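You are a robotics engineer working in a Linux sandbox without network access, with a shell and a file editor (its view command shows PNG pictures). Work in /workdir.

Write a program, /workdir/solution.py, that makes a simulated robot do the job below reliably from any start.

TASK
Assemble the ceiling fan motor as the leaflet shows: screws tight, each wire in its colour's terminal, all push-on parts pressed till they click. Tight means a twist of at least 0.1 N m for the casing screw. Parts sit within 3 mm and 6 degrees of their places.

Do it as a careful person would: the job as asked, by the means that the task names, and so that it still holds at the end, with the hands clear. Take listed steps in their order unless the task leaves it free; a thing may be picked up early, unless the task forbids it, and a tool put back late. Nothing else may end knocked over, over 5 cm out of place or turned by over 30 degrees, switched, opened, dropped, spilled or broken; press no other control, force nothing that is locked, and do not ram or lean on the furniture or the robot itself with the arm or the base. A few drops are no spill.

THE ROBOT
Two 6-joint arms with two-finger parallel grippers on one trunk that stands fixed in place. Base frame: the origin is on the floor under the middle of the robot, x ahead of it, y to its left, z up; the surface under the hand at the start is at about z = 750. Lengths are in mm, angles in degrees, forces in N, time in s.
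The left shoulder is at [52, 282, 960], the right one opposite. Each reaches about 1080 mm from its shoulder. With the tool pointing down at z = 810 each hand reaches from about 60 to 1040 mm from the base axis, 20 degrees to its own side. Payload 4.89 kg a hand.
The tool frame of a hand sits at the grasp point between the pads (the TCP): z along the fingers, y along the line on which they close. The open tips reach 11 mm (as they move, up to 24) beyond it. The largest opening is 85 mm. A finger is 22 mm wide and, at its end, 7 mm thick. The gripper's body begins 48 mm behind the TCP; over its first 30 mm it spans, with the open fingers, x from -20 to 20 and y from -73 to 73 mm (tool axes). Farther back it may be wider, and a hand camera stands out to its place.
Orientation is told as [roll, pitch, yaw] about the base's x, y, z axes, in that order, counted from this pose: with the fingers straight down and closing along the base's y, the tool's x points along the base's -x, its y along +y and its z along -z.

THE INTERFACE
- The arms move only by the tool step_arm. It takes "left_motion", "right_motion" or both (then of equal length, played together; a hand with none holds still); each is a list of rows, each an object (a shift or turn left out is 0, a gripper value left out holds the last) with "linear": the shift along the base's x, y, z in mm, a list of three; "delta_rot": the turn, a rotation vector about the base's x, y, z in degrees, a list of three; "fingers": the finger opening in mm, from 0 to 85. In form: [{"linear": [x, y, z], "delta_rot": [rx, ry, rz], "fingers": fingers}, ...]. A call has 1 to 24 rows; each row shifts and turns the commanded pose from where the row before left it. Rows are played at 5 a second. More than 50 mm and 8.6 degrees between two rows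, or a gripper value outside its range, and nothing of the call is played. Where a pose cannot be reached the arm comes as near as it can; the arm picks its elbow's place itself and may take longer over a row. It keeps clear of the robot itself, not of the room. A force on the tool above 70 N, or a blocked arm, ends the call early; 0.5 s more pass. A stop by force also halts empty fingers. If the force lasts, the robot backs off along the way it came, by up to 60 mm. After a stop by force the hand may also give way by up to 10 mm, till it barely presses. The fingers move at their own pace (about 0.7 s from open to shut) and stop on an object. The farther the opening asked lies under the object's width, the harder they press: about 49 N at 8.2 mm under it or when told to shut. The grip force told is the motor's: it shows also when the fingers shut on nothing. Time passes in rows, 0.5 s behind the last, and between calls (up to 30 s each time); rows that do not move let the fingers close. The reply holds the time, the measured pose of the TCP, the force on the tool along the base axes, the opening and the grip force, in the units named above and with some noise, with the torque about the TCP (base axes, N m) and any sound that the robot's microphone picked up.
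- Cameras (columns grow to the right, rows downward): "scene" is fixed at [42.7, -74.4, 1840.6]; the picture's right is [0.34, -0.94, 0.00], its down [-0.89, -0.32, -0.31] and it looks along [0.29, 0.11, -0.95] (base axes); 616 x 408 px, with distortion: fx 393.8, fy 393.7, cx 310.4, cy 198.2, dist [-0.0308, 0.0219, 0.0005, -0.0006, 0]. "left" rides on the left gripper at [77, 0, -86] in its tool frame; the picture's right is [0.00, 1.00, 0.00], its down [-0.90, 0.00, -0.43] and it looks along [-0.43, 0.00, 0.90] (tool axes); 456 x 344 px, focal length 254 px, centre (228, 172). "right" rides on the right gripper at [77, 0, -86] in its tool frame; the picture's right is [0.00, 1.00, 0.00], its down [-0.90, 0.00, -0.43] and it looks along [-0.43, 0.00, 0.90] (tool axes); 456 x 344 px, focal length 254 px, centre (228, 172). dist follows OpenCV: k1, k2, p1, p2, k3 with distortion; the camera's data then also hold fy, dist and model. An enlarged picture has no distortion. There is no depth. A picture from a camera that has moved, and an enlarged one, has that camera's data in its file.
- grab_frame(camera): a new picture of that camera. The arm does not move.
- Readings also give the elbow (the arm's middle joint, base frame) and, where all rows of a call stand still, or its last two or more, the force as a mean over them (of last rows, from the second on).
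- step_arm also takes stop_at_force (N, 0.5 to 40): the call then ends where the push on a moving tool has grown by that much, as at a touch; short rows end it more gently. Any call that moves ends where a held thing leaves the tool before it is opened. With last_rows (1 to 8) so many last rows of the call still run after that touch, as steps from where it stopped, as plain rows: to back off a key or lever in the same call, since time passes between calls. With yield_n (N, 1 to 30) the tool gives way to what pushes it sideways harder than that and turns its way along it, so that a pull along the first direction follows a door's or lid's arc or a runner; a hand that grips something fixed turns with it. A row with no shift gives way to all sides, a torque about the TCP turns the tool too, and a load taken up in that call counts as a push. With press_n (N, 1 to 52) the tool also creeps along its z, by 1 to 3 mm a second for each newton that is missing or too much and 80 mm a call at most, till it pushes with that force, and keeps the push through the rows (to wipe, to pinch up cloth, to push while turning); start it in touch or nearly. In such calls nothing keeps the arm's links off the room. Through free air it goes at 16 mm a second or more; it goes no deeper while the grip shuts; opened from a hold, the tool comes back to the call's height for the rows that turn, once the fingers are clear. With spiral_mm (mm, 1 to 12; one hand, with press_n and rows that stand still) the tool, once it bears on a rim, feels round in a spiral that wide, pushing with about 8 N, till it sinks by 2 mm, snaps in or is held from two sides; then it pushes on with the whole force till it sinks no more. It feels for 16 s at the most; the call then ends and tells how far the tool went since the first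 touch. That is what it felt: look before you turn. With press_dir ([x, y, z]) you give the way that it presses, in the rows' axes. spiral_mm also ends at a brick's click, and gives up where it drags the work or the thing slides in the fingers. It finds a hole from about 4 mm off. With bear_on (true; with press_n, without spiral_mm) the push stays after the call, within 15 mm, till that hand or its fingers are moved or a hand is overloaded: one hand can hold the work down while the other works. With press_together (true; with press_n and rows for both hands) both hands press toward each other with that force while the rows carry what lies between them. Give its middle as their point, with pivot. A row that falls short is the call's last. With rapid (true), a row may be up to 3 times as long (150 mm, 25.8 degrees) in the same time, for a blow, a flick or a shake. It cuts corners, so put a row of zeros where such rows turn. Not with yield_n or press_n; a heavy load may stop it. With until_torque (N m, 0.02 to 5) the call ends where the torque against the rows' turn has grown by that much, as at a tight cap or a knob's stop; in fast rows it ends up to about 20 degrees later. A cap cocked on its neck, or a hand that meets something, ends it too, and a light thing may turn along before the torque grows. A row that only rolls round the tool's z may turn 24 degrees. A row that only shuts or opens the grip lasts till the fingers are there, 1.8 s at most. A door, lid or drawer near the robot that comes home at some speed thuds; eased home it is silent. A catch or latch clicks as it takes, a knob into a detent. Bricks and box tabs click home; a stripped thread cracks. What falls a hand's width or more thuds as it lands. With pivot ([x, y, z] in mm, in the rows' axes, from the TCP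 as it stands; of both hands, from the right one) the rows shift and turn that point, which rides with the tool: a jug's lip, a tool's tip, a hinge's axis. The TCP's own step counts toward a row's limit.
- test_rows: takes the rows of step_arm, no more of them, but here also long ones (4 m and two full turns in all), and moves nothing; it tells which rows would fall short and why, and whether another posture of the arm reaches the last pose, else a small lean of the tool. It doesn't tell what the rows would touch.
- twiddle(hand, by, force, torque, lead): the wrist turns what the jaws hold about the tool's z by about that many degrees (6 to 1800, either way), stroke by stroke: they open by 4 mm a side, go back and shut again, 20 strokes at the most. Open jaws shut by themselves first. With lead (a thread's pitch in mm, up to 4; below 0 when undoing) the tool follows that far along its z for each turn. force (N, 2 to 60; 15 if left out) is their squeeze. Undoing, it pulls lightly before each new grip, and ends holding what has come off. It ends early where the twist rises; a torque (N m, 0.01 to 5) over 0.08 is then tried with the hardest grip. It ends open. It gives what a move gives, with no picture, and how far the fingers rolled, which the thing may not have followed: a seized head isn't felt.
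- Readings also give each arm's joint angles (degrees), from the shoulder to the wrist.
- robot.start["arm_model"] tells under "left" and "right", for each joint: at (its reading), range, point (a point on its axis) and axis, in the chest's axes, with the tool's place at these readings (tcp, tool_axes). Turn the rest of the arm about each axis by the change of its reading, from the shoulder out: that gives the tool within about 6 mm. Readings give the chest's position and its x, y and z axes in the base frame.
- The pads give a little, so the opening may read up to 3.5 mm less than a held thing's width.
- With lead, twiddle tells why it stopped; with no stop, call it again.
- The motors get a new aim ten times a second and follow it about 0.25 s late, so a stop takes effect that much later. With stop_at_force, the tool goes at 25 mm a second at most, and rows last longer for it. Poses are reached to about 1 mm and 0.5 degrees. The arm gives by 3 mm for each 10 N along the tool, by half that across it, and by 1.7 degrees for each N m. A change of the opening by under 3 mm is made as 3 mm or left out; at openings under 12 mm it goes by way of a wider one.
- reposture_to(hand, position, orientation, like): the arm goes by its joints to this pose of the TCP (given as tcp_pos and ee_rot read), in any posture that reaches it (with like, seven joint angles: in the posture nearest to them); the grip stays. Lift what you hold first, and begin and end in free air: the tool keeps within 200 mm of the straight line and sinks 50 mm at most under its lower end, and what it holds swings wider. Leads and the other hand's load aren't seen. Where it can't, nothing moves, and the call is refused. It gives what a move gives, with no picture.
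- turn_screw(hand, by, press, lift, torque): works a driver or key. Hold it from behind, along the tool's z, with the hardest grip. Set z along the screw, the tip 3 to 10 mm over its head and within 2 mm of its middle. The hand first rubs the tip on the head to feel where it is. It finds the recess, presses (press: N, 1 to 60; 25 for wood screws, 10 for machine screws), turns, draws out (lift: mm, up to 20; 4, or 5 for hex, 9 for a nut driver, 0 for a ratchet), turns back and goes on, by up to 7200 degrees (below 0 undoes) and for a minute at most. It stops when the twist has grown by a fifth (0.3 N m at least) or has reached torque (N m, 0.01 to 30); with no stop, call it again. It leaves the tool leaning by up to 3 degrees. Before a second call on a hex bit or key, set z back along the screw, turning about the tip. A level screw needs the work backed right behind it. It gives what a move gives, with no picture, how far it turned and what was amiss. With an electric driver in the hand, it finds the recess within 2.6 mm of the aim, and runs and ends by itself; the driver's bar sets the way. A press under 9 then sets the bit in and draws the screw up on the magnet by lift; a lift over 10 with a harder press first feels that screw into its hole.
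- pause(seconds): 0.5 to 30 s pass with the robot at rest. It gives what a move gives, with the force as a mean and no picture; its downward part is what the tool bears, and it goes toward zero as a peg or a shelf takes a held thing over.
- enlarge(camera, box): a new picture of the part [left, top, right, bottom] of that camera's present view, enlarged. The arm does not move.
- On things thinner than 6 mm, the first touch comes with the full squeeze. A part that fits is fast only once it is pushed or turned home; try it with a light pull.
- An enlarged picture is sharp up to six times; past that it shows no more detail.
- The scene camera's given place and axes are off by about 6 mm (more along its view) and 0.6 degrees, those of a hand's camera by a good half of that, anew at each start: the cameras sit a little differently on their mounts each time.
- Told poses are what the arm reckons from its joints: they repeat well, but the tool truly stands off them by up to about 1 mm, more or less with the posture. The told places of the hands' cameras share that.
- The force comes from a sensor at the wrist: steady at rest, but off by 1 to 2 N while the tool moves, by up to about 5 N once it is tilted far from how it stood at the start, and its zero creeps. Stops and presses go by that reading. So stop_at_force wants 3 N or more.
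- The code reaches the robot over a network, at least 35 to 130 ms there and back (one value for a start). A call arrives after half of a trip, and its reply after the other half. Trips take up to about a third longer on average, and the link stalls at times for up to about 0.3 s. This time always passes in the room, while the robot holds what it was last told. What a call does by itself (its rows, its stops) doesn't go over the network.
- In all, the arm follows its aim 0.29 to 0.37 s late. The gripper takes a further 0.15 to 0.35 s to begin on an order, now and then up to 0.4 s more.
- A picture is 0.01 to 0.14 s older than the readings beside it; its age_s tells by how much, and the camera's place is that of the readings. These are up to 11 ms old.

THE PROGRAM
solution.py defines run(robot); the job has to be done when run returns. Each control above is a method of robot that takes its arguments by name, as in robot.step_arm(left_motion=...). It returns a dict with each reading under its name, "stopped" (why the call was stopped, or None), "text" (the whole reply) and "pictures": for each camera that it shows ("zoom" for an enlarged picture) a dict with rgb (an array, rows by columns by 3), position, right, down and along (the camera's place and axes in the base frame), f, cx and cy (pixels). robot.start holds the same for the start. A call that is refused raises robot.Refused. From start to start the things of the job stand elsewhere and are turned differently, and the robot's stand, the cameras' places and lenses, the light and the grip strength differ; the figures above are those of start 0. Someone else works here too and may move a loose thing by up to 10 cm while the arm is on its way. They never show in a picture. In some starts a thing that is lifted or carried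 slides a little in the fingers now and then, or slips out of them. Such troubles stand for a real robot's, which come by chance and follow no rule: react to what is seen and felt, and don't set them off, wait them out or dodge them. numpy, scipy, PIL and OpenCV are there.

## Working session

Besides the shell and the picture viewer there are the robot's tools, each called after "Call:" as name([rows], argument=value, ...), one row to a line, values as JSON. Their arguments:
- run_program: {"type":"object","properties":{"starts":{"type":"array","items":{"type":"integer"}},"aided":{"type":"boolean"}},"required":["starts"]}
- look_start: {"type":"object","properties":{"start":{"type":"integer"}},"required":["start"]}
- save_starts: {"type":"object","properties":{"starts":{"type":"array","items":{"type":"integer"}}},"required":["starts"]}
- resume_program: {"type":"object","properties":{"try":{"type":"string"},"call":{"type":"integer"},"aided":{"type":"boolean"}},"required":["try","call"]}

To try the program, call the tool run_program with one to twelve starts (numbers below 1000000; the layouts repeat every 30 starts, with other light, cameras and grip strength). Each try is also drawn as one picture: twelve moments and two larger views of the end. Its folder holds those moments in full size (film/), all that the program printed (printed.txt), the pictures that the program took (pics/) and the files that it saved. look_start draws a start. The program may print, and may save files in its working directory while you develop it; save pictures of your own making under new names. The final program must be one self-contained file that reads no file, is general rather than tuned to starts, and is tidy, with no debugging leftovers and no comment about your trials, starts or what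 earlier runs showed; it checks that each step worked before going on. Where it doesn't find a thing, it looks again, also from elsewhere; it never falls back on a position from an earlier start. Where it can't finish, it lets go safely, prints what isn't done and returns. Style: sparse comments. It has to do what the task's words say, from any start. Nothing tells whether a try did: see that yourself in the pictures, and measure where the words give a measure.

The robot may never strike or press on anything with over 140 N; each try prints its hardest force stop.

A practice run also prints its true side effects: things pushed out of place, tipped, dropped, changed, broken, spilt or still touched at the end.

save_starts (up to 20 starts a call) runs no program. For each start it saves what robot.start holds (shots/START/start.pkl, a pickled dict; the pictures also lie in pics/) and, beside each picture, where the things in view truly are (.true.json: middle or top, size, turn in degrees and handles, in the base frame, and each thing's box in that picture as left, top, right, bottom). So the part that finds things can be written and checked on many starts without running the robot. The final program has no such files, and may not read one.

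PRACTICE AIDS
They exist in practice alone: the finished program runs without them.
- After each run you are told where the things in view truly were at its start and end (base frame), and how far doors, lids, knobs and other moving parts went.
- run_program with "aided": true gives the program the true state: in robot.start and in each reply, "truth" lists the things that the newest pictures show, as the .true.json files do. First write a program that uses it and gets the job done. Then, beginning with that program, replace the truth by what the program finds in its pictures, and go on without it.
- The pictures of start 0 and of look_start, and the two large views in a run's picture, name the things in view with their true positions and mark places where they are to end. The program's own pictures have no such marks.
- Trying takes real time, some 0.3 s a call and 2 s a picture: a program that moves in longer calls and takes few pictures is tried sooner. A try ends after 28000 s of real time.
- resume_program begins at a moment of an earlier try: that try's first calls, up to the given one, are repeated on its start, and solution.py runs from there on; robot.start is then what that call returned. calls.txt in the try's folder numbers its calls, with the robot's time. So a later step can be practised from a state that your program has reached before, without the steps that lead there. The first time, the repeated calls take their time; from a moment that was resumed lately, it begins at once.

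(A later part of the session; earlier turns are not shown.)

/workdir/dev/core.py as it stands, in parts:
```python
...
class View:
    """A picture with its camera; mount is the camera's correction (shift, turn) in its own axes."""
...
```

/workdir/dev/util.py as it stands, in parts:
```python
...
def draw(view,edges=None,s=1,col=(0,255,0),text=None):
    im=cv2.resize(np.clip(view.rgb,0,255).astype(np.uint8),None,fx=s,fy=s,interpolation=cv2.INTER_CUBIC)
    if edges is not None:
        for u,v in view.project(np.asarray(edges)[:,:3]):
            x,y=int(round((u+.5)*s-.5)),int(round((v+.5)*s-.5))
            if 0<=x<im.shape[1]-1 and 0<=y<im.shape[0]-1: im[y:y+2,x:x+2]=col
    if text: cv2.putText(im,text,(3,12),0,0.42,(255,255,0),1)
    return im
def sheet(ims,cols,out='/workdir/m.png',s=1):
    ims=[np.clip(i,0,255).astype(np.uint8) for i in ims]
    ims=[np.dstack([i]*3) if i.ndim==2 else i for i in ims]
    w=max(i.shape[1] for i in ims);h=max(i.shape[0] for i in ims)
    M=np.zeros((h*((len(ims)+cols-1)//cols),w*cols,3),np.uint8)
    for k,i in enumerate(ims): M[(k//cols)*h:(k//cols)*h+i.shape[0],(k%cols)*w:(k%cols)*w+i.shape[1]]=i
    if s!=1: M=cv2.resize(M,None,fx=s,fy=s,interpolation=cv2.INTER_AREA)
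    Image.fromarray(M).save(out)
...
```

Call:
run_program(starts=[0,3,4,5,6,7,8], aided=true)

```text
start 0: the program ran to its end; ended at 146 s after 124 calls; force stops 0; side effects: none; picture: runs/016_start0/film.png
truly, at the start (base frame, mm): fan rotor middle [524.0, -105.0, 773.0], turned -90.0 degrees; wound stator middle [339.0, -105.0, 828.0], turned -177.0 degrees; brass spacer middle [264.0, 418.0, 770.0], turned 114.0 degrees; upper fan casing middle [512.0, 459.0, 784.0], turned 163.0 degrees; stop collar middle [314.0, 260.0, 775.0], turned -90.0 degrees; red-sealed bearing middle [314.0, 455.0, 775.0], turned -90.0 degrees; blue-sealed bearing middle [314.0, 385.0, 775.0], turned -90.0 degrees; casing screw middle [489.0, 263.0, 766.0], turned -8.0 degrees; nylon terminal holder middle [280.0, 50.0, 771.0], turned -142.0 degrees; running capacitor middle [295.0, -254.0, 775.0], turned -116.0 degrees; red wire tail middle [474.0, -220.0, 798.0], turned -90.0 degrees; black wire tail middle [429.0, -220.0, 798.0], turned -90.0 degrees; rubber shaft cap middle [601.0, -279.0, 770.0], turned 44.0 degrees; fan leaflet middle [788.0, 123.0, 883.0], turned -80.0 degrees; lower fan casing middle [464.0, 110.0, 777.0], turned -90.0 degrees; fan job board middle [444.0, 110.0, 763.0], turned -90.0 degrees
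truly, at the end (base frame, mm): fan rotor middle [524.0, -105.0, 773.0], turned -90.0 degrees; wound stator middle [339.0, -105.0, 828.0], turned -177.0 degrees; brass spacer middle [264.0, 418.0, 770.0], turned 114.0 degrees; upper fan casing middle [512.0, 459.0, 784.0], turned 163.0 degrees; stop collar middle [314.0, 260.0, 775.0], turned -90.0 degrees; red-sealed bearing middle [314.0, 455.0, 775.0], turned -90.0 degrees; blue-sealed bearing middle [314.0, 385.0, 775.0], turned -90.0 degrees; casing screw middle [360.0, 352.0, 766.0], turned -37.0 degrees; casing screw middle [489.0, 263.0, 766.0], turned -8.0 degrees; nylon terminal holder middle [280.0, 50.0, 771.0], turned -142.0 degrees; running capacitor middle [295.0, -254.0, 775.0], turned -116.0 degrees; red wire tail middle [474.0, -220.0, 798.0], turned -90.0 degrees; blue wire tail middle [384.0, -220.0, 798.0], turned -90.0 degrees; black wire tail middle [429.0, -220.0, 798.0], turned -90.0 degrees; rubber shaft cap middle [601.0, -279.0, 770.0], turned 44.0 degrees; fan job board middle [444.0, 110.0, 763.0], turned -90.0 degrees
seat [458. 112. 773.]
CAL left [ 4.6402e+02  1.0989e+02  7.7309e+02 -1.2000e-01  5.1400e+00  6.8300e+00
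  3.5000e-01 -1.8000e-01  5.2000e-01] 7 [1.1 0.8 0.7 1.  1.5 0.8 0.9]
CAL right [ 4.6408e+02  1.1003e+02  7.7342e+02 -5.3000e-01  4.0000e-02 -4.0000e-01
  5.8000e-01  1.4000e-01 -2.7000e-01] 7 [0.6 0.6 0.7 0.8 1.3 0.5 0.9]
short upper fan casing left [455.8 458.6 986.8] [439.         459.         978.80762114]

start 3: the program ran to its end; ended at 131 s after 116 calls; force stops 0; side effects: none; picture: runs/016_start3/film.png
truly, at the start (base frame, mm): fan rotor middle [624.0, -255.0, 773.0], turned -90.0 degrees; wound stator middle [454.0, -245.0, 828.0], turned -70.0 degrees; brass spacer middle [473.0, 131.0, 770.0], turned 174.0 degrees; upper fan casing middle [618.0, 313.0, 784.0], turned -174.0 degrees; stop collar middle [414.0, 110.0, 775.0], turned -90.0 degrees; red-sealed bearing middle [414.0, 305.0, 775.0], turned -90.0 degrees; blue-sealed bearing middle [414.0, 235.0, 775.0], turned -90.0 degrees; casing screw middle [337.0, 149.0, 754.0], turned 159.0 degrees; casing screw middle [589.0, 143.0, 766.0], turned 1.0 degrees; casing screw middle [339.0, 92.0, 754.0], turned 136.0 degrees; nylon terminal holder middle [399.0, -29.0, 771.0], turned -47.0 degrees; running capacitor middle [381.0, -439.0, 775.0], turned -26.0 degrees; red wire tail middle [574.0, -370.0, 798.0], turned -90.0 degrees; blue wire tail middle [484.0, -370.0, 798.0], turned -90.0 degrees; black wire tail middle [529.0, -370.0, 798.0], turned -90.0 degrees; rubber shaft cap middle [724.0, -391.0, 770.0], turned 170.0 degrees
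truly, at the end (base frame, mm): fan rotor middle [624.0, -255.0, 773.0], turned -90.0 degrees; wound stator middle [454.0, -245.0, 828.0], turned -70.0 degrees; brass spacer middle [473.0, 131.0, 770.0], turned 174.0 degrees; upper fan casing middle [618.0, 313.0, 784.0], turned -174.0 degrees; stop collar middle [414.0, 110.0, 775.0], turned -90.0 degrees; red-sealed bearing middle [414.0, 305.0, 775.0], turned -90.0 degrees; blue-sealed bearing middle [414.0, 235.0, 775.0], turned -90.0 degrees; casing screw middle [337.0, 149.0, 754.0], turned 159.0 degrees; casing screw middle [589.0, 143.0, 766.0], turned 1.0 degrees; casing screw middle [339.0, 92.0, 754.0], turned 136.0 degrees; nylon terminal holder middle [399.0, -29.0, 771.0], turned -47.0 degrees; running capacitor middle [381.0, -439.0, 775.0], turned -26.0 degrees; red wire tail middle [574.0, -370.0, 798.0], turned -90.0 degrees; blue wire tail middle [484.0, -370.0, 798.0], turned -90.0 degrees; black wire tail middle [529.0, -370.0, 798.0], turned -90.0 degrees; rubber shaft cap middle [724.0, -391.0, 770.0], turned 170.0 degrees
seat [566. -44. 773.]
CAL left [ 5.6388e+02 -3.9730e+01  7.7245e+02  4.1500e+00  4.7000e-01  2.8100e+00
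  2.1000e-01 -1.0000e-02 -3.0000e-02] 7 [0.6 1.4 1.6 0.8 1.  0.3 0.4]
CAL right [ 5.6413e+02 -3.9790e+01  7.7282e+02 -3.0700e+00  3.8500e+00  3.8500e+00
 -9.0000e-02  2.0000e-02 -5.0000e-01] 7 [1.9 0.6 0.6 1.6 1.1 0.9 1.3]

start 4: the program ran to its end; ended at 146 s after 118 calls; force stops 0; side effects: none; picture: runs/016_start4/film.png
truly, at the start (base frame, mm): fan rotor middle [574.0, -155.0, 773.0], turned -90.0 degrees; wound stator middle [404.0, -145.0, 828.0], turned -70.0 degrees; brass spacer middle [336.0, 275.0, 770.0], turned -177.0 degrees; upper fan casing middle [545.0, 441.0, 784.0], turned 20.0 degrees; stop collar middle [364.0, 210.0, 775.0], turned -90.0 degrees; red-sealed bearing middle [364.0, 405.0, 775.0], turned -90.0 degrees; blue-sealed bearing middle [364.0, 335.0, 775.0], turned -90.0 degrees; casing screw middle [526.0, 231.0, 766.0], turned 44.0 degrees; casing screw middle [324.0, 369.0, 766.0], turned 76.0 degrees; casing screw middle [326.0, 98.0, 766.0], turned -169.0 degrees; nylon terminal holder middle [353.0, -8.0, 771.0], turned -78.0 degrees; running capacitor middle [347.0, -330.0, 775.0], turned -153.0 degrees; red wire tail middle [524.0, -270.0, 798.0], turned -90.0 degrees; blue wire tail middle [434.0, -270.0, 798.0], turned -90.0 degrees; black wire tail middle [479.0, -270.0, 798.0], turned -90.0 degrees; rubber shaft cap middle [616.0, -323.0, 770.0], turned -128.0 degrees
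truly, at the end (base frame, mm): fan rotor middle [574.0, -155.0, 773.0], turned -90.0 degrees; wound stator middle [404.0, -145.0, 828.0], turned -70.0 degrees; brass spacer middle [336.0, 275.0, 770.0], turned -177.0 degrees; upper fan casing middle [545.0, 441.0, 784.0], turned 20.0 degrees; stop collar middle [364.0, 210.0, 775.0], turned -90.0 degrees; red-sealed bearing middle [364.0, 405.0, 775.0], turned -90.0 degrees; blue-sealed bearing middle [364.0, 335.0, 775.0], turned -90.0 degrees; casing screw middle [526.0, 231.0, 766.0], turned 44.0 degrees; casing screw middle [324.0, 369.0, 766.0], turned 76.0 degrees; casing screw middle [326.0, 98.0, 766.0], turned -169.0 degrees; nylon terminal holder middle [353.0, -8.0, 771.0], turned -78.0 degrees; running capacitor middle [347.0, -330.0, 775.0], turned -153.0 degrees; red wire tail middle [524.0, -270.0, 798.0], turned -90.0 degrees; blue wire tail middle [434.0, -270.0, 798.0], turned -90.0 degrees; black wire tail middle [479.0, -270.0, 798.0], turned -90.0 degrees; rubber shaft cap middle [616.0, -323.0, 770.0], turned -128.0 degrees
seat [516.  58. 773.]
CAL left [ 5.1392e+02  6.0120e+01  7.7264e+02  6.6100e+00 -1.1400e+00 -3.8000e-01
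  1.7000e-01 -3.3000e-01  1.1000e-01] 7 [0.8 0.9 0.8 1.4 1.2 0.7 0.7]
CAL right [ 5.1369e+02  5.9930e+01  7.7233e+02  3.5700e+00  2.9200e+00 -4.2000e-01
 -3.0000e-02  3.4000e-01  4.2000e-01] 7 [0.7 0.6 0.7 0.7 1.2 0.9 0.9]

start 5: the program ran to its end; ended at 135 s after 116 calls; force stops 0; side effects: none; picture: runs/016_start5/film.png
truly, at the start (base frame, mm): fan rotor middle [624.0, -155.0, 773.0], turned -90.0 degrees; wound stator middle [394.0, -167.0, 825.0], turned -34.0 degrees; brass spacer middle [370.0, 371.0, 770.0], turned 14.0 degrees; upper fan casing middle [594.0, 366.0, 784.0], turned 107.0 degrees; stop collar middle [414.0, 210.0, 775.0], turned -90.0 degrees; red-sealed bearing middle [414.0, 405.0, 775.0], turned -90.0 degrees; blue-sealed bearing middle [414.0, 335.0, 775.0], turned -90.0 degrees; casing screw middle [573.0, 204.0, 766.0], turned 155.0 degrees; nylon terminal holder middle [403.0, -8.0, 771.0], turned -78.0 degrees; running capacitor middle [371.0, -328.0, 776.0], turned -151.0 degrees; red wire tail middle [574.0, -270.0, 798.0], turned -90.0 degrees; blue wire tail middle [484.0, -270.0, 798.0], turned -90.0 degrees; black wire tail middle [529.0, -270.0, 798.0], turned -90.0 degrees; rubber shaft cap middle [667.0, -287.0, 770.0], turned -49.0 degrees; red screwdriver middle [529.0, -345.0, 777.0], turned -180.0 degrees; lower fan casing middle [564.0, 60.0, 777.0], turned -90.0 degrees
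truly, at the end (base frame, mm): fan rotor middle [624.0, -155.0, 773.0], turned -90.0 degrees; wound stator middle [394.0, -167.0, 825.0], turned -34.0 degrees; brass spacer middle [370.0, 371.0, 770.0], turned 14.0 degrees; upper fan casing middle [594.0, 366.0, 784.0], turned 107.0 degrees; stop collar middle [414.0, 210.0, 775.0], turned -90.0 degrees; red-sealed bearing middle [414.0, 405.0, 775.0], turned -90.0 degrees; blue-sealed bearing middle [414.0, 335.0, 775.0], turned -90.0 degrees; casing screw middle [381.0, 277.0, 766.0], turned -127.0 degrees; casing screw middle [573.0, 204.0, 766.0], turned 155.0 degrees; casing screw middle [360.0, 248.0, 765.0], turned 180.0 degrees; nylon terminal holder middle [403.0, -8.0, 771.0], turned -78.0 degrees; running capacitor middle [371.0, -328.0, 776.0], turned -151.0 degrees; red wire tail middle [574.0, -270.0, 798.0], turned -90.0 degrees; blue wire tail middle [484.0, -270.0, 798.0], turned -90.0 degrees; black wire tail middle [529.0, -270.0, 798.0], turned -90.0 degrees; rubber shaft cap middle [667.0, -287.0, 770.0], turned -49.0 degrees
seat [560.  58. 773.]
CAL left [ 5.6418e+02  6.0740e+01  7.7349e+02  3.7500e+00  1.8600e+00 -2.0000e-01
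 -2.3000e-01  1.3000e-01 -1.2000e-01] 7 [1.1 0.6 0.5 2.  1.1 1.1 0.8]
CAL right [ 5.6282e+02  6.0820e+01  7.7223e+02 -1.0000e+00  4.3600e+00 -1.1700e+00
  1.2000e-01  2.0000e-01 -6.2000e-01] 7 [0.5 1.1 1.4 0.8 1.  0.6 0.7]

start 6: the program ran to its end; ended at 176 s after 123 calls; force stops 0; side effects: none; picture: runs/016_start6/film.png
truly, at the start (base frame, mm): fan rotor middle [474.0, -255.0, 773.0], turned -90.0 degrees; wound stator middle [304.0, -245.0, 828.0], turned -70.0 degrees; brass spacer middle [212.0, -27.0, 770.0], turned -35.0 degrees; upper fan casing middle [446.0, 292.0, 784.0], turned 164.0 degrees; stop collar middle [264.0, 110.0, 775.0], turned -90.0 degrees; red-sealed bearing middle [264.0, 305.0, 775.0], turned -90.0 degrees; blue-sealed bearing middle [264.0, 235.0, 775.0], turned -90.0 degrees; casing screw middle [230.0, 78.0, 766.0], turned 117.0 degrees; casing screw middle [287.0, 71.0, 766.0], turned -93.0 degrees; casing screw middle [201.0, 168.0, 754.0], turned -169.0 degrees; nylon terminal holder middle [253.0, -108.0, 771.0], turned -78.0 degrees; running capacitor middle [220.0, -362.0, 775.0], turned 20.0 degrees; red wire tail middle [424.0, -370.0, 798.0], turned -90.0 degrees; blue wire tail middle [334.0, -370.0, 798.0], turned -90.0 degrees; black wire tail middle [379.0, -370.0, 798.0], turned -90.0 degrees; rubber shaft cap middle [546.0, -375.0, 770.0], turned 33.0 degrees
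truly, at the end (base frame, mm): fan rotor middle [474.0, -255.0, 773.0], turned -90.0 degrees; wound stator middle [304.0, -245.0, 828.0], turned -70.0 degrees; brass spacer middle [212.0, -27.0, 770.0], turned -35.0 degrees; upper fan casing middle [446.0, 292.0, 784.0], turned 164.0 degrees; stop collar middle [264.0, 110.0, 775.0], turned -90.0 degrees; red-sealed bearing middle [264.0, 305.0, 775.0], turned -90.0 degrees; blue-sealed bearing middle [264.0, 235.0, 775.0], turned -90.0 degrees; casing screw middle [230.0, 78.0, 766.0], turned 117.0 degrees; casing screw middle [287.0, 71.0, 766.0], turned -93.0 degrees; casing screw middle [201.0, 168.0, 754.0], turned -169.0 degrees; running capacitor middle [220.0, -362.0, 775.0], turned 20.0 degrees; red wire tail middle [424.0, -370.0, 798.0], turned -90.0 degrees; blue wire tail middle [334.0, -370.0, 798.0], turned -90.0 degrees; black wire tail middle [379.0, -370.0, 798.0], turned -90.0 degrees; rubber shaft cap middle [546.0, -375.0, 770.0], turned 33.0 degrees; fan job board middle [394.0, -40.0, 763.0], turned -90.0 degrees
seat [411.93023407 -38.06976593 787.99967551]
CAL left [ 4.1401e+02 -3.9840e+01  7.7239e+02  2.0800e+00 -5.4000e-01  8.5400e+00
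 -3.0000e-02 -1.7000e-01  3.0000e-02] 6 [0.6 0.7 0.9 1.2 1.1 0.8]
CAL right [ 4.1447e+02 -4.0010e+01  7.7313e+02 -6.5000e-01  2.4400e+00 -3.4800e+00
  1.2000e-01  9.0000e-02  1.2000e-01] 7 [1.1 0.3 0.4 0.8 1.1 0.4 0.9]
short running capacitor left [ 255.9 -361.5  871.1] [ 221.52274727 -362.          860.88661856]

start 7: the program ran to its end; ended at 158 s after 121 calls; force stops 0; side effects: none; picture: runs/016_start7/film.png
truly, at the start (base frame, mm): fan rotor middle [524.0, -155.0, 773.0], turned -90.0 degrees; wound stator middle [289.0, -178.0, 824.0], turned -6.0 degrees; brass spacer middle [308.0, 449.0, 770.0], turned -19.0 degrees; upper fan casing middle [495.0, 429.0, 784.0], turned -21.0 degrees; stop collar middle [314.0, 210.0, 775.0], turned -90.0 degrees; red-sealed bearing middle [314.0, 405.0, 775.0], turned -90.0 degrees; blue-sealed bearing middle [314.0, 335.0, 775.0], turned -90.0 degrees; casing screw middle [251.0, 342.0, 754.0], turned -114.0 degrees; casing screw middle [277.0, 316.0, 766.0], turned 96.0 degrees; casing screw middle [330.0, 241.0, 766.0], turned -65.0 degrees; nylon terminal holder middle [276.0, -6.0, 771.0], turned 127.0 degrees; running capacitor middle [286.0, -318.0, 776.0], turned 120.0 degrees; red wire tail middle [474.0, -270.0, 798.0], turned -90.0 degrees; blue wire tail middle [384.0, -270.0, 798.0], turned -90.0 degrees; black wire tail middle [429.0, -270.0, 798.0], turned -90.0 degrees; rubber shaft cap middle [567.0, -323.0, 770.0], turned -33.0 degrees
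truly, at the end (base frame, mm): fan rotor middle [524.0, -155.0, 773.0], turned -90.0 degrees; wound stator middle [289.0, -178.0, 824.0], turned -6.0 degrees; brass spacer middle [308.0, 449.0, 770.0], turned -19.0 degrees; upper fan casing middle [495.0, 429.0, 784.0], turned -21.0 degrees; stop collar middle [314.0, 210.0, 775.0], turned -90.0 degrees; red-sealed bearing middle [314.0, 405.0, 775.0], turned -90.0 degrees; blue-sealed bearing middle [314.0, 335.0, 775.0], turned -90.0 degrees; casing screw middle [251.0, 342.0, 754.0], turned -114.0 degrees; casing screw middle [277.0, 316.0, 766.0], turned 96.0 degrees; casing screw middle [330.0, 241.0, 766.0], turned -65.0 degrees; nylon terminal holder middle [276.0, -6.0, 771.0], turned 127.0 degrees; running capacitor middle [286.0, -318.0, 776.0], turned 120.0 degrees; red wire tail middle [474.0, -270.0, 798.0], turned -90.0 degrees; blue wire tail middle [384.0, -270.0, 798.0], turned -90.0 degrees; black wire tail middle [429.0, -270.0, 798.0], turned -90.0 degrees; rubber shaft cap middle [567.0, -323.0, 770.0], turned -33.0 degrees
seat [462.  66. 773.]
CAL left [ 4.6395e+02  5.9760e+01  7.7295e+02 -2.6000e+00  4.8000e-01  1.1800e+00
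  1.3000e-01 -9.0000e-02 -6.0000e-01] 7 [0.7 0.6 0.4 1.5 1.3 0.5 0.6]
CAL right [ 4.6378e+02  6.0520e+01  7.7246e+02 -2.1800e+00 -4.7000e-01 -1.0070e+01
  2.3000e-01 -1.1000e-01 -2.3000e-01] 7 [0.8 0.3 0.2 0.9 0.9 0.9 0.5]
short casing screw right [287.6 316.1 849. ] [278.52274727 316.         845.88661856]
short casing screw right [280.3 341.9 840.9] [252.52274727 342.         833.88661856]

start 8: the program ran to its end; ended at 153 s after 126 calls; force stops 0; side effects: none; picture: runs/016_start8/film.png
truly, at the start (base frame, mm): fan rotor middle [524.0, -205.0, 773.0], turned -90.0 degrees; wound stator middle [354.0, -195.0, 828.0], turned -70.0 degrees; brass spacer middle [264.0, 369.0, 770.0], turned -60.0 degrees; upper fan casing middle [489.0, 285.0, 784.0], turned -65.0 degrees; stop collar middle [314.0, 160.0, 775.0], turned -90.0 degrees; red-sealed bearing middle [314.0, 355.0, 775.0], turned -90.0 degrees; blue-sealed bearing middle [314.0, 285.0, 775.0], turned -90.0 degrees; casing screw middle [233.0, -80.0, 754.0], turned 175.0 degrees; casing screw middle [236.0, -226.0, 754.0], turned 162.0 degrees; nylon terminal holder middle [303.0, -58.0, 771.0], turned -78.0 degrees; running capacitor middle [344.0, -306.0, 775.0], turned -106.0 degrees; red wire tail middle [474.0, -320.0, 798.0], turned -90.0 degrees; blue wire tail middle [384.0, -320.0, 798.0], turned -90.0 degrees; black wire tail middle [429.0, -320.0, 798.0], turned -90.0 degrees; rubber shaft cap middle [600.0, -360.0, 770.0], turned 8.0 degrees; fan leaflet middle [785.0, -39.0, 883.0], turned -79.0 degrees
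truly, at the end (base frame, mm): fan rotor middle [524.0, -205.0, 773.0], turned -90.0 degrees; wound stator middle [354.0, -195.0, 828.0], turned -70.0 degrees; brass spacer middle [264.0, 369.0, 770.0], turned -60.0 degrees; upper fan casing middle [489.0, 285.0, 784.0], turned -65.0 degrees; stop collar middle [314.0, 160.0, 775.0], turned -90.0 degrees; red-sealed bearing middle [314.0, 355.0, 775.0], turned -90.0 degrees; blue-sealed bearing middle [314.0, 285.0, 775.0], turned -90.0 degrees; casing screw middle [233.0, -80.0, 754.0], turned 175.0 degrees; casing screw middle [237.0, 209.0, 754.0], turned 142.0 degrees; casing screw middle [236.0, -226.0, 754.0], turned 162.0 degrees; nylon terminal holder middle [303.0, -58.0, 771.0], turned -78.0 degrees; running capacitor middle [344.0, -306.0, 775.0], turned -106.0 degrees; red wire tail middle [474.0, -320.0, 798.0], turned -90.0 degrees; blue wire tail middle [384.0, -320.0, 798.0], turned -90.0 degrees; black wire tail middle [429.0, -320.0, 798.0], turned -90.0 degrees; rubber shaft cap middle [600.0, -360.0, 770.0], turned 8.0 degrees
seat [462.  10. 773.]
CAL left [ 4.6408e+02  9.7200e+00  7.7333e+02  3.1200e+00  5.7000e-01 -4.0000e+00
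 -1.5000e-01 -5.0000e-02 -3.7000e-01] 7 [0.8 1.  1.3 1.  1.2 0.8 1.1]
CAL right [ 4.6332e+02  1.0150e+01  7.7181e+02  8.0000e-02  1.0000e-02 -7.0100e+00
 -5.0000e-02  4.9000e-01 -1.5000e-01] 7 [0.7 0.4 0.4 0.9 1.2 1.1 1. ]
short casing screw left [ 251.7 -225.8  838.3] [ 237.52274727 -226.          833.88661856]
short blue-sealed bearing right [239.7 209.5 838. ] [315.52274727 285.         852.88661856]
short red-sealed bearing right [239.7 209.5 838. ] [315.52274727 355.         851.88661856]
short brass spacer right [239.7 209.5 837.9] [265.52274727 369.         850.88661856]
```

```bash
cd /workdir; ls runs; ls runs/015_start1; du -sh runs/015*
```

```text
002_start0
003_start7
004_start7
005_start0
006_start0
007_start0
008_start0
009_start0
010_start0
011_start0
012_start0
013_start0
014_start0
015_start1
015_start2
015_start9
016_start0
016_start3
016_start4
016_start5
016_start6
016_start7
016_start8
calls.txt
data.pkl
film
film.png
pics
printed.txt
solution.py
28M	runs/015_start1
26M	runs/015_start2
29M	runs/015_start9
```

```bash
cd /workdir && tail -28 runs/016_start8/calls.txt | cut -c1-330; python3 -c "
import pickle
d=pickle.load(open('runs/016_start8/data.pkl','rb'))
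print([ (p['tag'],p['cam']) for p in d['log']])
for t in d['T']: print(t)
"
```

```text
99 123.0 s step_arm
100 126.3 s step_arm
101 126.5 s enlarge
102 128.0 s step_arm
103 128.2 s enlarge
104 131.3 s step_arm
105 135.9 s step_arm
106 136.1 s enlarge
107 137.7 s step_arm
108 137.9 s enlarge
109 138.8 s step_arm
110 141.6 s step_arm
111 141.7 s enlarge
112 143.5 s step_arm
113 143.7 s enlarge
114 145.9 s step_arm
115 146.9 s step_arm
116 147.0 s enlarge
117 148.0 s step_arm
118 148.1 s enlarge
119 149.2 s step_arm
120 149.4 s enlarge
121 150.4 s step_arm
122 150.5 s enlarge
123 151.5 s step_arm
124 151.7 s enlarge
125 152.6 s step_arm
126 152.8 s enlarge
[('find', 'left'), ('cal', 'left'), ('cal', 'left'), ('cal', 'left'), ('cal', 'left'), ('cal', 'left'), ('cal', 'left'), ('cal', 'left'), ('lower', 'left'), ('survey', 'left'), ('survey', 'left'), ('survey', 'left'), ('survey', 'left'), ('cal', 'right'), ('cal', 'right'), ('cal', 'right'), ('cal', 'right'), ('cal', 'right'), ('cal', 'right'), ('cal', 'right'), ('lower', 'right'), ('survey', 'right'), ('survey', 'right'), ('survey', 'right'), ('survey', 'right'), ('red screwdriver A', 'right'), ('red screwdriver B', 'right'), ('rubber shaft cap A', 'right'), ('rubber shaft cap B', 'right'), ('red wire tail A', 'right'), ('red wire tail B', 'right'), ('blue wire tail A', 'right'), ('blue wire tail B', 'right'), ('black wire tail A', 'right'), ('black wire tail B', 'right'), ('running capacitor A', 'right'), ('running capacitor B', 'right'), ('casing screw A', 'left'), ('casing screw B', 'left'), ('fan rotor A', 'right'), ('fan rotor B', 'right'), ('wound stator A', 'right'), ('wound stator B', 'right'), ('casing screw A', 'right'), ('casing screw B', 'right'), ('nylon terminal holder A', 'right'), ('nylon terminal holder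 B', 'right'), ('stop collar A', 'left'), ('stop collar B', 'left'), ('casing screw A', 'right'), ('casing screw B', 'right'), ('upper fan casing A', 'left'), ('upper fan casing B', 'left'), ('blue-sealed bearing A', 'right'), ('blue-sealed bearing B', 'right'), ('red-sealed bearing A', 'right'), ('red-sealed bearing B', 'right'), ('brass spacer A', 'right'), ('brass spacer B', 'right')]
{'name': 'fan rotor', 'centre': [524.0, -205.0, 773.0], 'size': [148.0, 148.0, 21.0], 'yaw': -90.0, 'tilt': 0, 'foot_top_z': [762.0, 783.0]}
{'name': 'wound stator', 'centre': [354.0, -195.0, 828.0], 'size': [122.0, 122.0, 121.0], 'yaw': -70.0, 'tilt': 0, 'foot_top_z': [768.0, 889.0]}
{'name': 'brass spacer', 'centre': [264.0, 369.0, 770.0], 'size': [24.0, 22.0, 17.0], 'yaw': -60.0, 'tilt': 0, 'foot_top_z': [762.0, 779.0]}
{'name': 'upper fan casing', 'centre': [489.0, 285.0, 784.0], 'size': [203.0, 203.0, 43.0], 'yaw': -65.0, 'tilt': 0, 'foot_top_z': [762.0, 805.0]}
{'name': 'stop collar', 'centre': [314.0, 160.0, 775.0], 'size': [26.0, 25.0, 10.0], 'yaw': -90.0, 'tilt': 0, 'foot_top_z': [770.0, 780.0]}
{'name': 'red-sealed bearing', 'centre': [314.0, 355.0, 775.0], 'size': [32.0, 32.0, 10.0], 'yaw': -90.0, 'tilt': 0, 'foot_top_z': [770.0, 780.0]}
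{'name': 'blue-sealed bearing', 'centre': [314.0, 285.0, 775.0], 'size': [35.0, 35.0, 11.0], 'yaw': -90.0, 'tilt': 0, 'foot_top_z': [770.0, 781.0]}
{'name': 'casing screw', 'centre': [233.0, -80.0, 754.0], 'size': [11.0, 11.0, 20.0], 'yaw': 175.0, 'tilt': 74, 'foot_top_z': [746.0, 762.0]}
{'name': 'casing screw', 'centre': [236.0, -226.0, 754.0], 'size': [11.0, 11.0, 20.0], 'yaw': 162.0, 'tilt': 78, 'foot_top_z': [747.0, 762.0]}
{'name': 'nylon terminal holder', 'centre': [303.0, -58.0, 771.0], 'size': [88.0, 48.0, 18.0], 'yaw': -78.0, 'tilt': 0, 'foot_top_z': [762.0, 780.0]}
{'name': 'running capacitor', 'centre': [344.0, -306.0, 775.0], 'size': [27.0, 27.0, 46.0], 'yaw': -106.0, 'tilt': 90, 'foot_top_z': [762.0, 789.0]}
{'name': 'red wire tail', 'centre': [474.0, -320.0, 798.0], 'size': [8.0, 8.0, 67.0], 'yaw': -90.0, 'tilt': 0, 'foot_top_z': [765.0, 832.0]}
{'name': 'blue wire tail', 'centre': [384.0, -320.0, 798.0], 'size': [8.0, 8.0, 67.0], 'yaw': -90.0, 'tilt': 0, 'foot_top_z': [765.0, 832.0]}
{'name': 'black wire tail', 'centre': [429.0, -320.0, 798.0], 'size': [8.0, 8.0, 67.0], 'yaw': -90.0, 'tilt': 0, 'foot_top_z': [765.0, 832.0]}
{'name': 'rubber shaft cap', 'centre': [600.0, -360.0, 770.0], 'size': [24.0, 24.0, 17.0], 'yaw': 8.0, 'tilt': 0, 'foot_top_z': [762.0, 779.0]}
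{'name': 'lower fan casing', 'centre': [464.0, 10.0, 777.0], 'size': [192.0, 192.0, 31.0], 'yaw': -90.0, 'tilt': 0, 'foot_top_z': [762.0, 793.0]}
{'name': 'casing screw', 'centre': [237.0, 209.0, 754.0], 'size': [11.0, 11.0, 20.0], 'yaw': 142.0, 'tilt': 79, 'foot_top_z': [746.0, 762.0]}
{'name': 'fan leaflet', 'centre': [785.0, -39.0, 883.0], 'size': [420.0, 193.0, 265.0], 'yaw': -79.0, 'tilt': 0, 'foot_top_z': [750.0, 1015.0]}
{'name': 'red screwdriver', 'centre': [429.0, -395.0, 777.0], 'size': [204.0, 34.0, 31.0], 'yaw': -180.0, 'tilt': 0, 'foot_top_z': [762.0, 793.0], 'handles': [[485.0, -395.0, 777.0]]}
```

View /workdir/runs/016_start8/film.png

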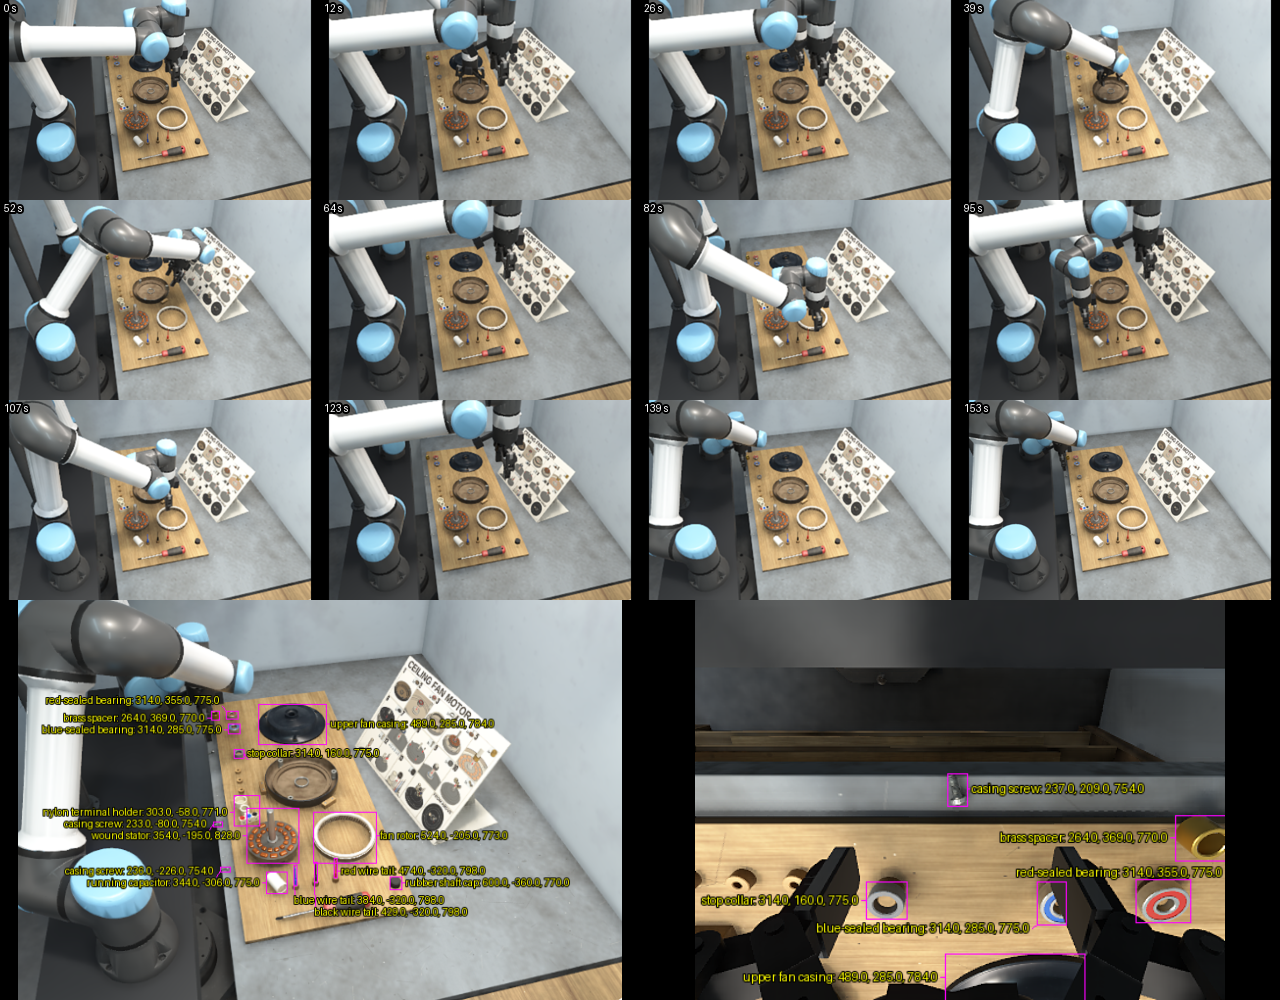

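```bash
cd /workdir
cat > dev/data.py <<'E'
import pickle,glob,cv2,sys
exec(open('/workdir/dev/util.py').read())
for f in ('core','arm','setup'): exec(open(f'/workdir/dev/{f}.py').read())
def load(s):
    d=pickle.load(open(glob.glob(f'/workdir/runs/01[56]_start{s}/data.pkl')[0],'rb'))
    for p in d['log']: p['rgb']=cv2.imdecode(p['rgb'],1)
    d['view']=lambda p:View(p,d['mount'][p['cam']])
    d['tag']=lambda t:[p for p in d['log'] if t in p['tag']]
    return d
E
python3 -c "
exec(open('dev/data.py').read())
d=load(8)
print([p['rgb'].shape for p in d['tag']('survey')])
sheet([p['rgb'] for p in d['tag']('survey')],2)
"
```

```text
[(344, 456, 3), (344, 456, 3), (344, 456, 3), (344, 456, 3), (344, 456, 3), (344, 456, 3), (344, 456, 3), (344, 456, 3)]
```

View /workdir/m.png

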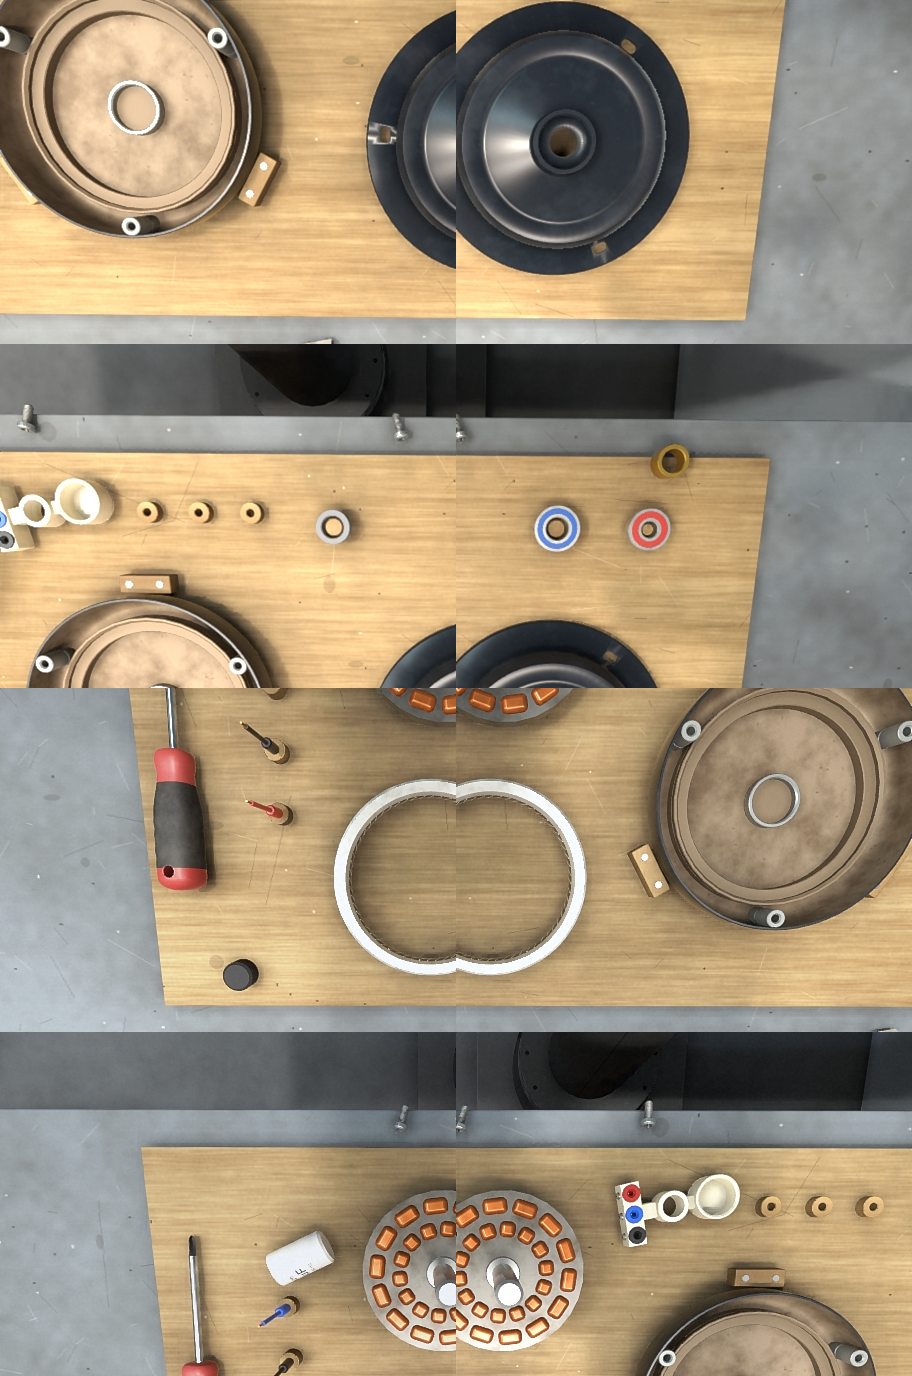

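```bash
cd /workdir && python3 -c "
exec(open('dev/data.py').read())
ims=[]
for s in range(10):
    d=load(s)
    ims+=[draw(d['view'](p),text=f'{s} {p[\"P\"]}') for p in d['tag']('casing screw A')]
sheet(ims,6,s=0.5)
ims=[]
for s in range(10):
    d=load(s)
    ims+=[draw(d['view'](p),text=f'{s} {p[\"P\"]}') for p in d['tag']('holder')]
sheet(ims,4,'m2.png',s=0.7)
"
```

```text
(no output)
```

View /workdir/m.png

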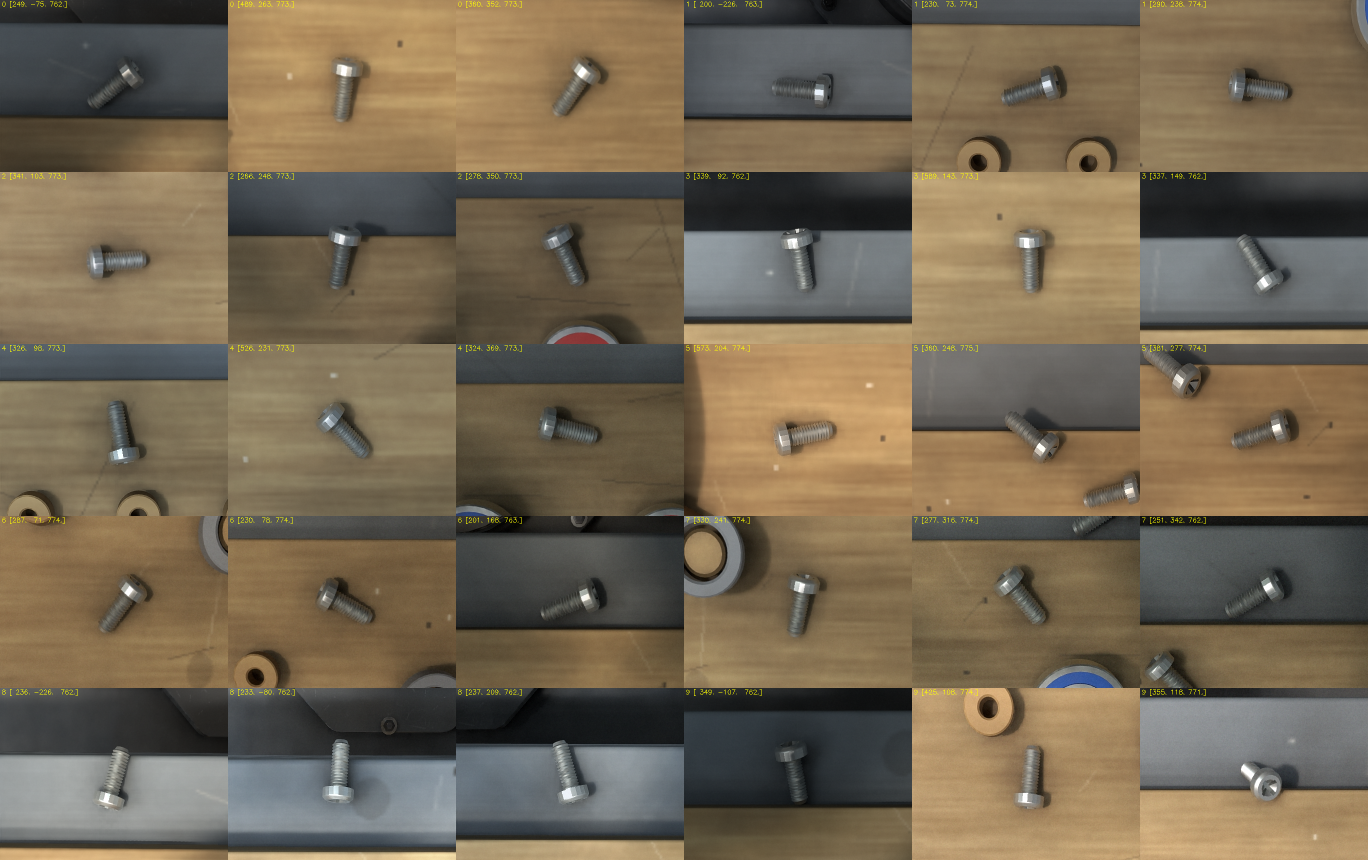

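View /workdir/m2.png

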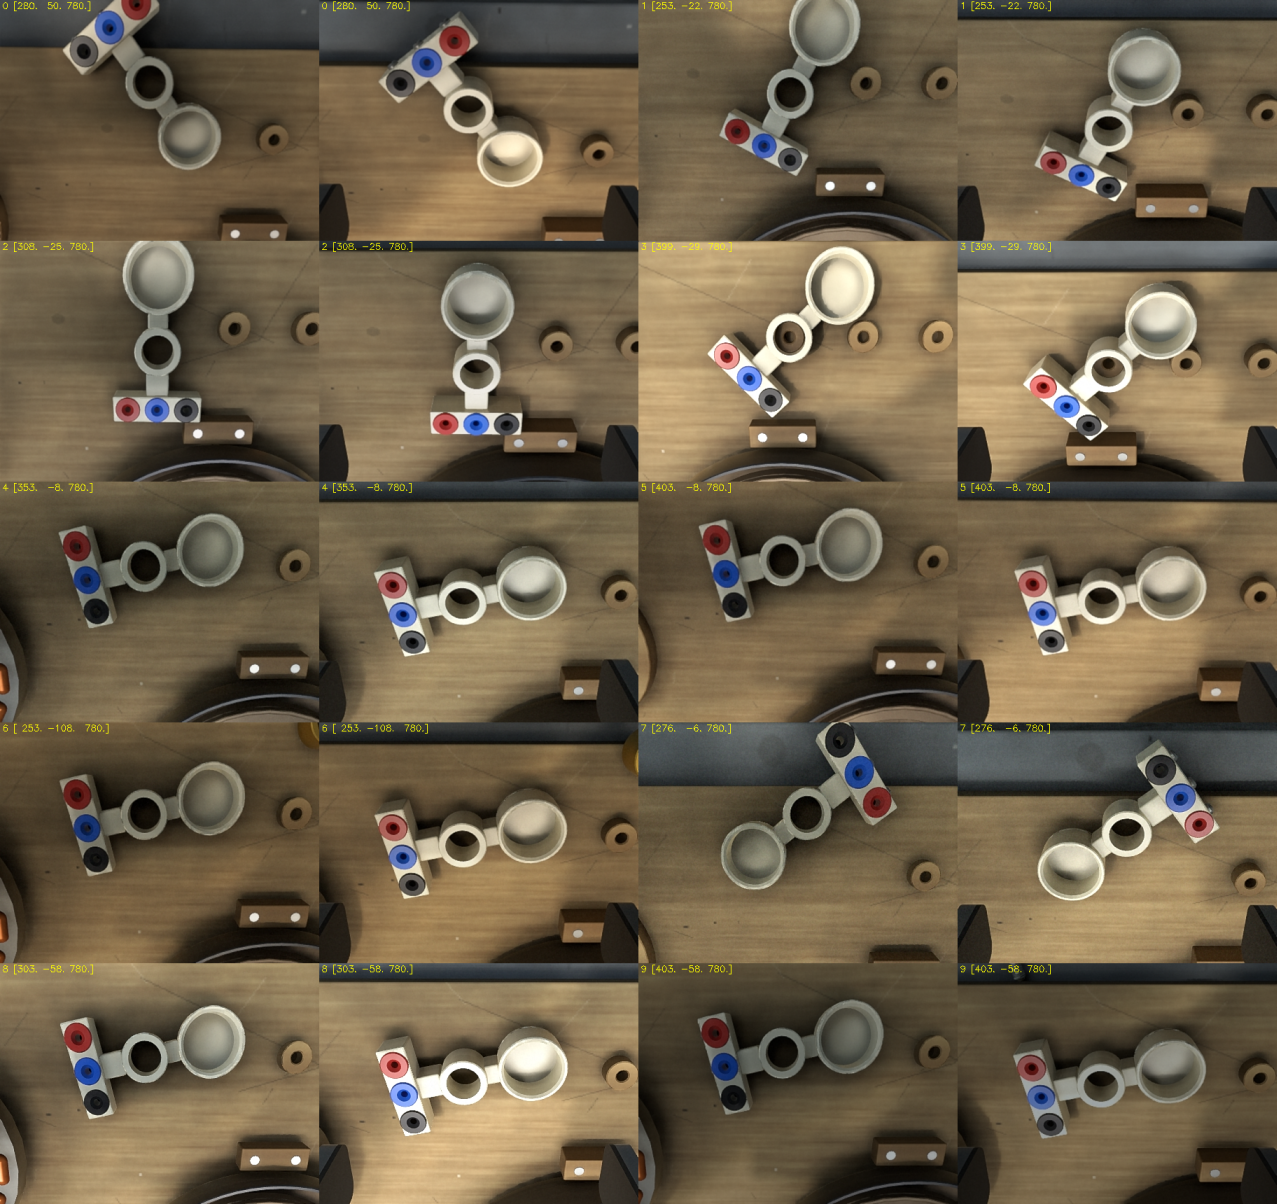

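```bash
cd /workdir && python3 -c "
exec(open('dev/data.py').read())
ims=[]
for s in (1,3,7):
    d=load(s)
    ims+=[draw(d['view'](p),text=f'{s} {p[\"P\"]}') for p in d['tag']('upper')]
sheet(ims,2,s=1.4)
ims=[]
for s in range(10):
    d=load(s)
    ims+=[draw(d['view'](p),text=f'{s} {p[\"P\"]}') for p in d['tag']('capac')]
sheet(ims,4,'m2.png',s=0.7)
"
```

```text
(no output)
```

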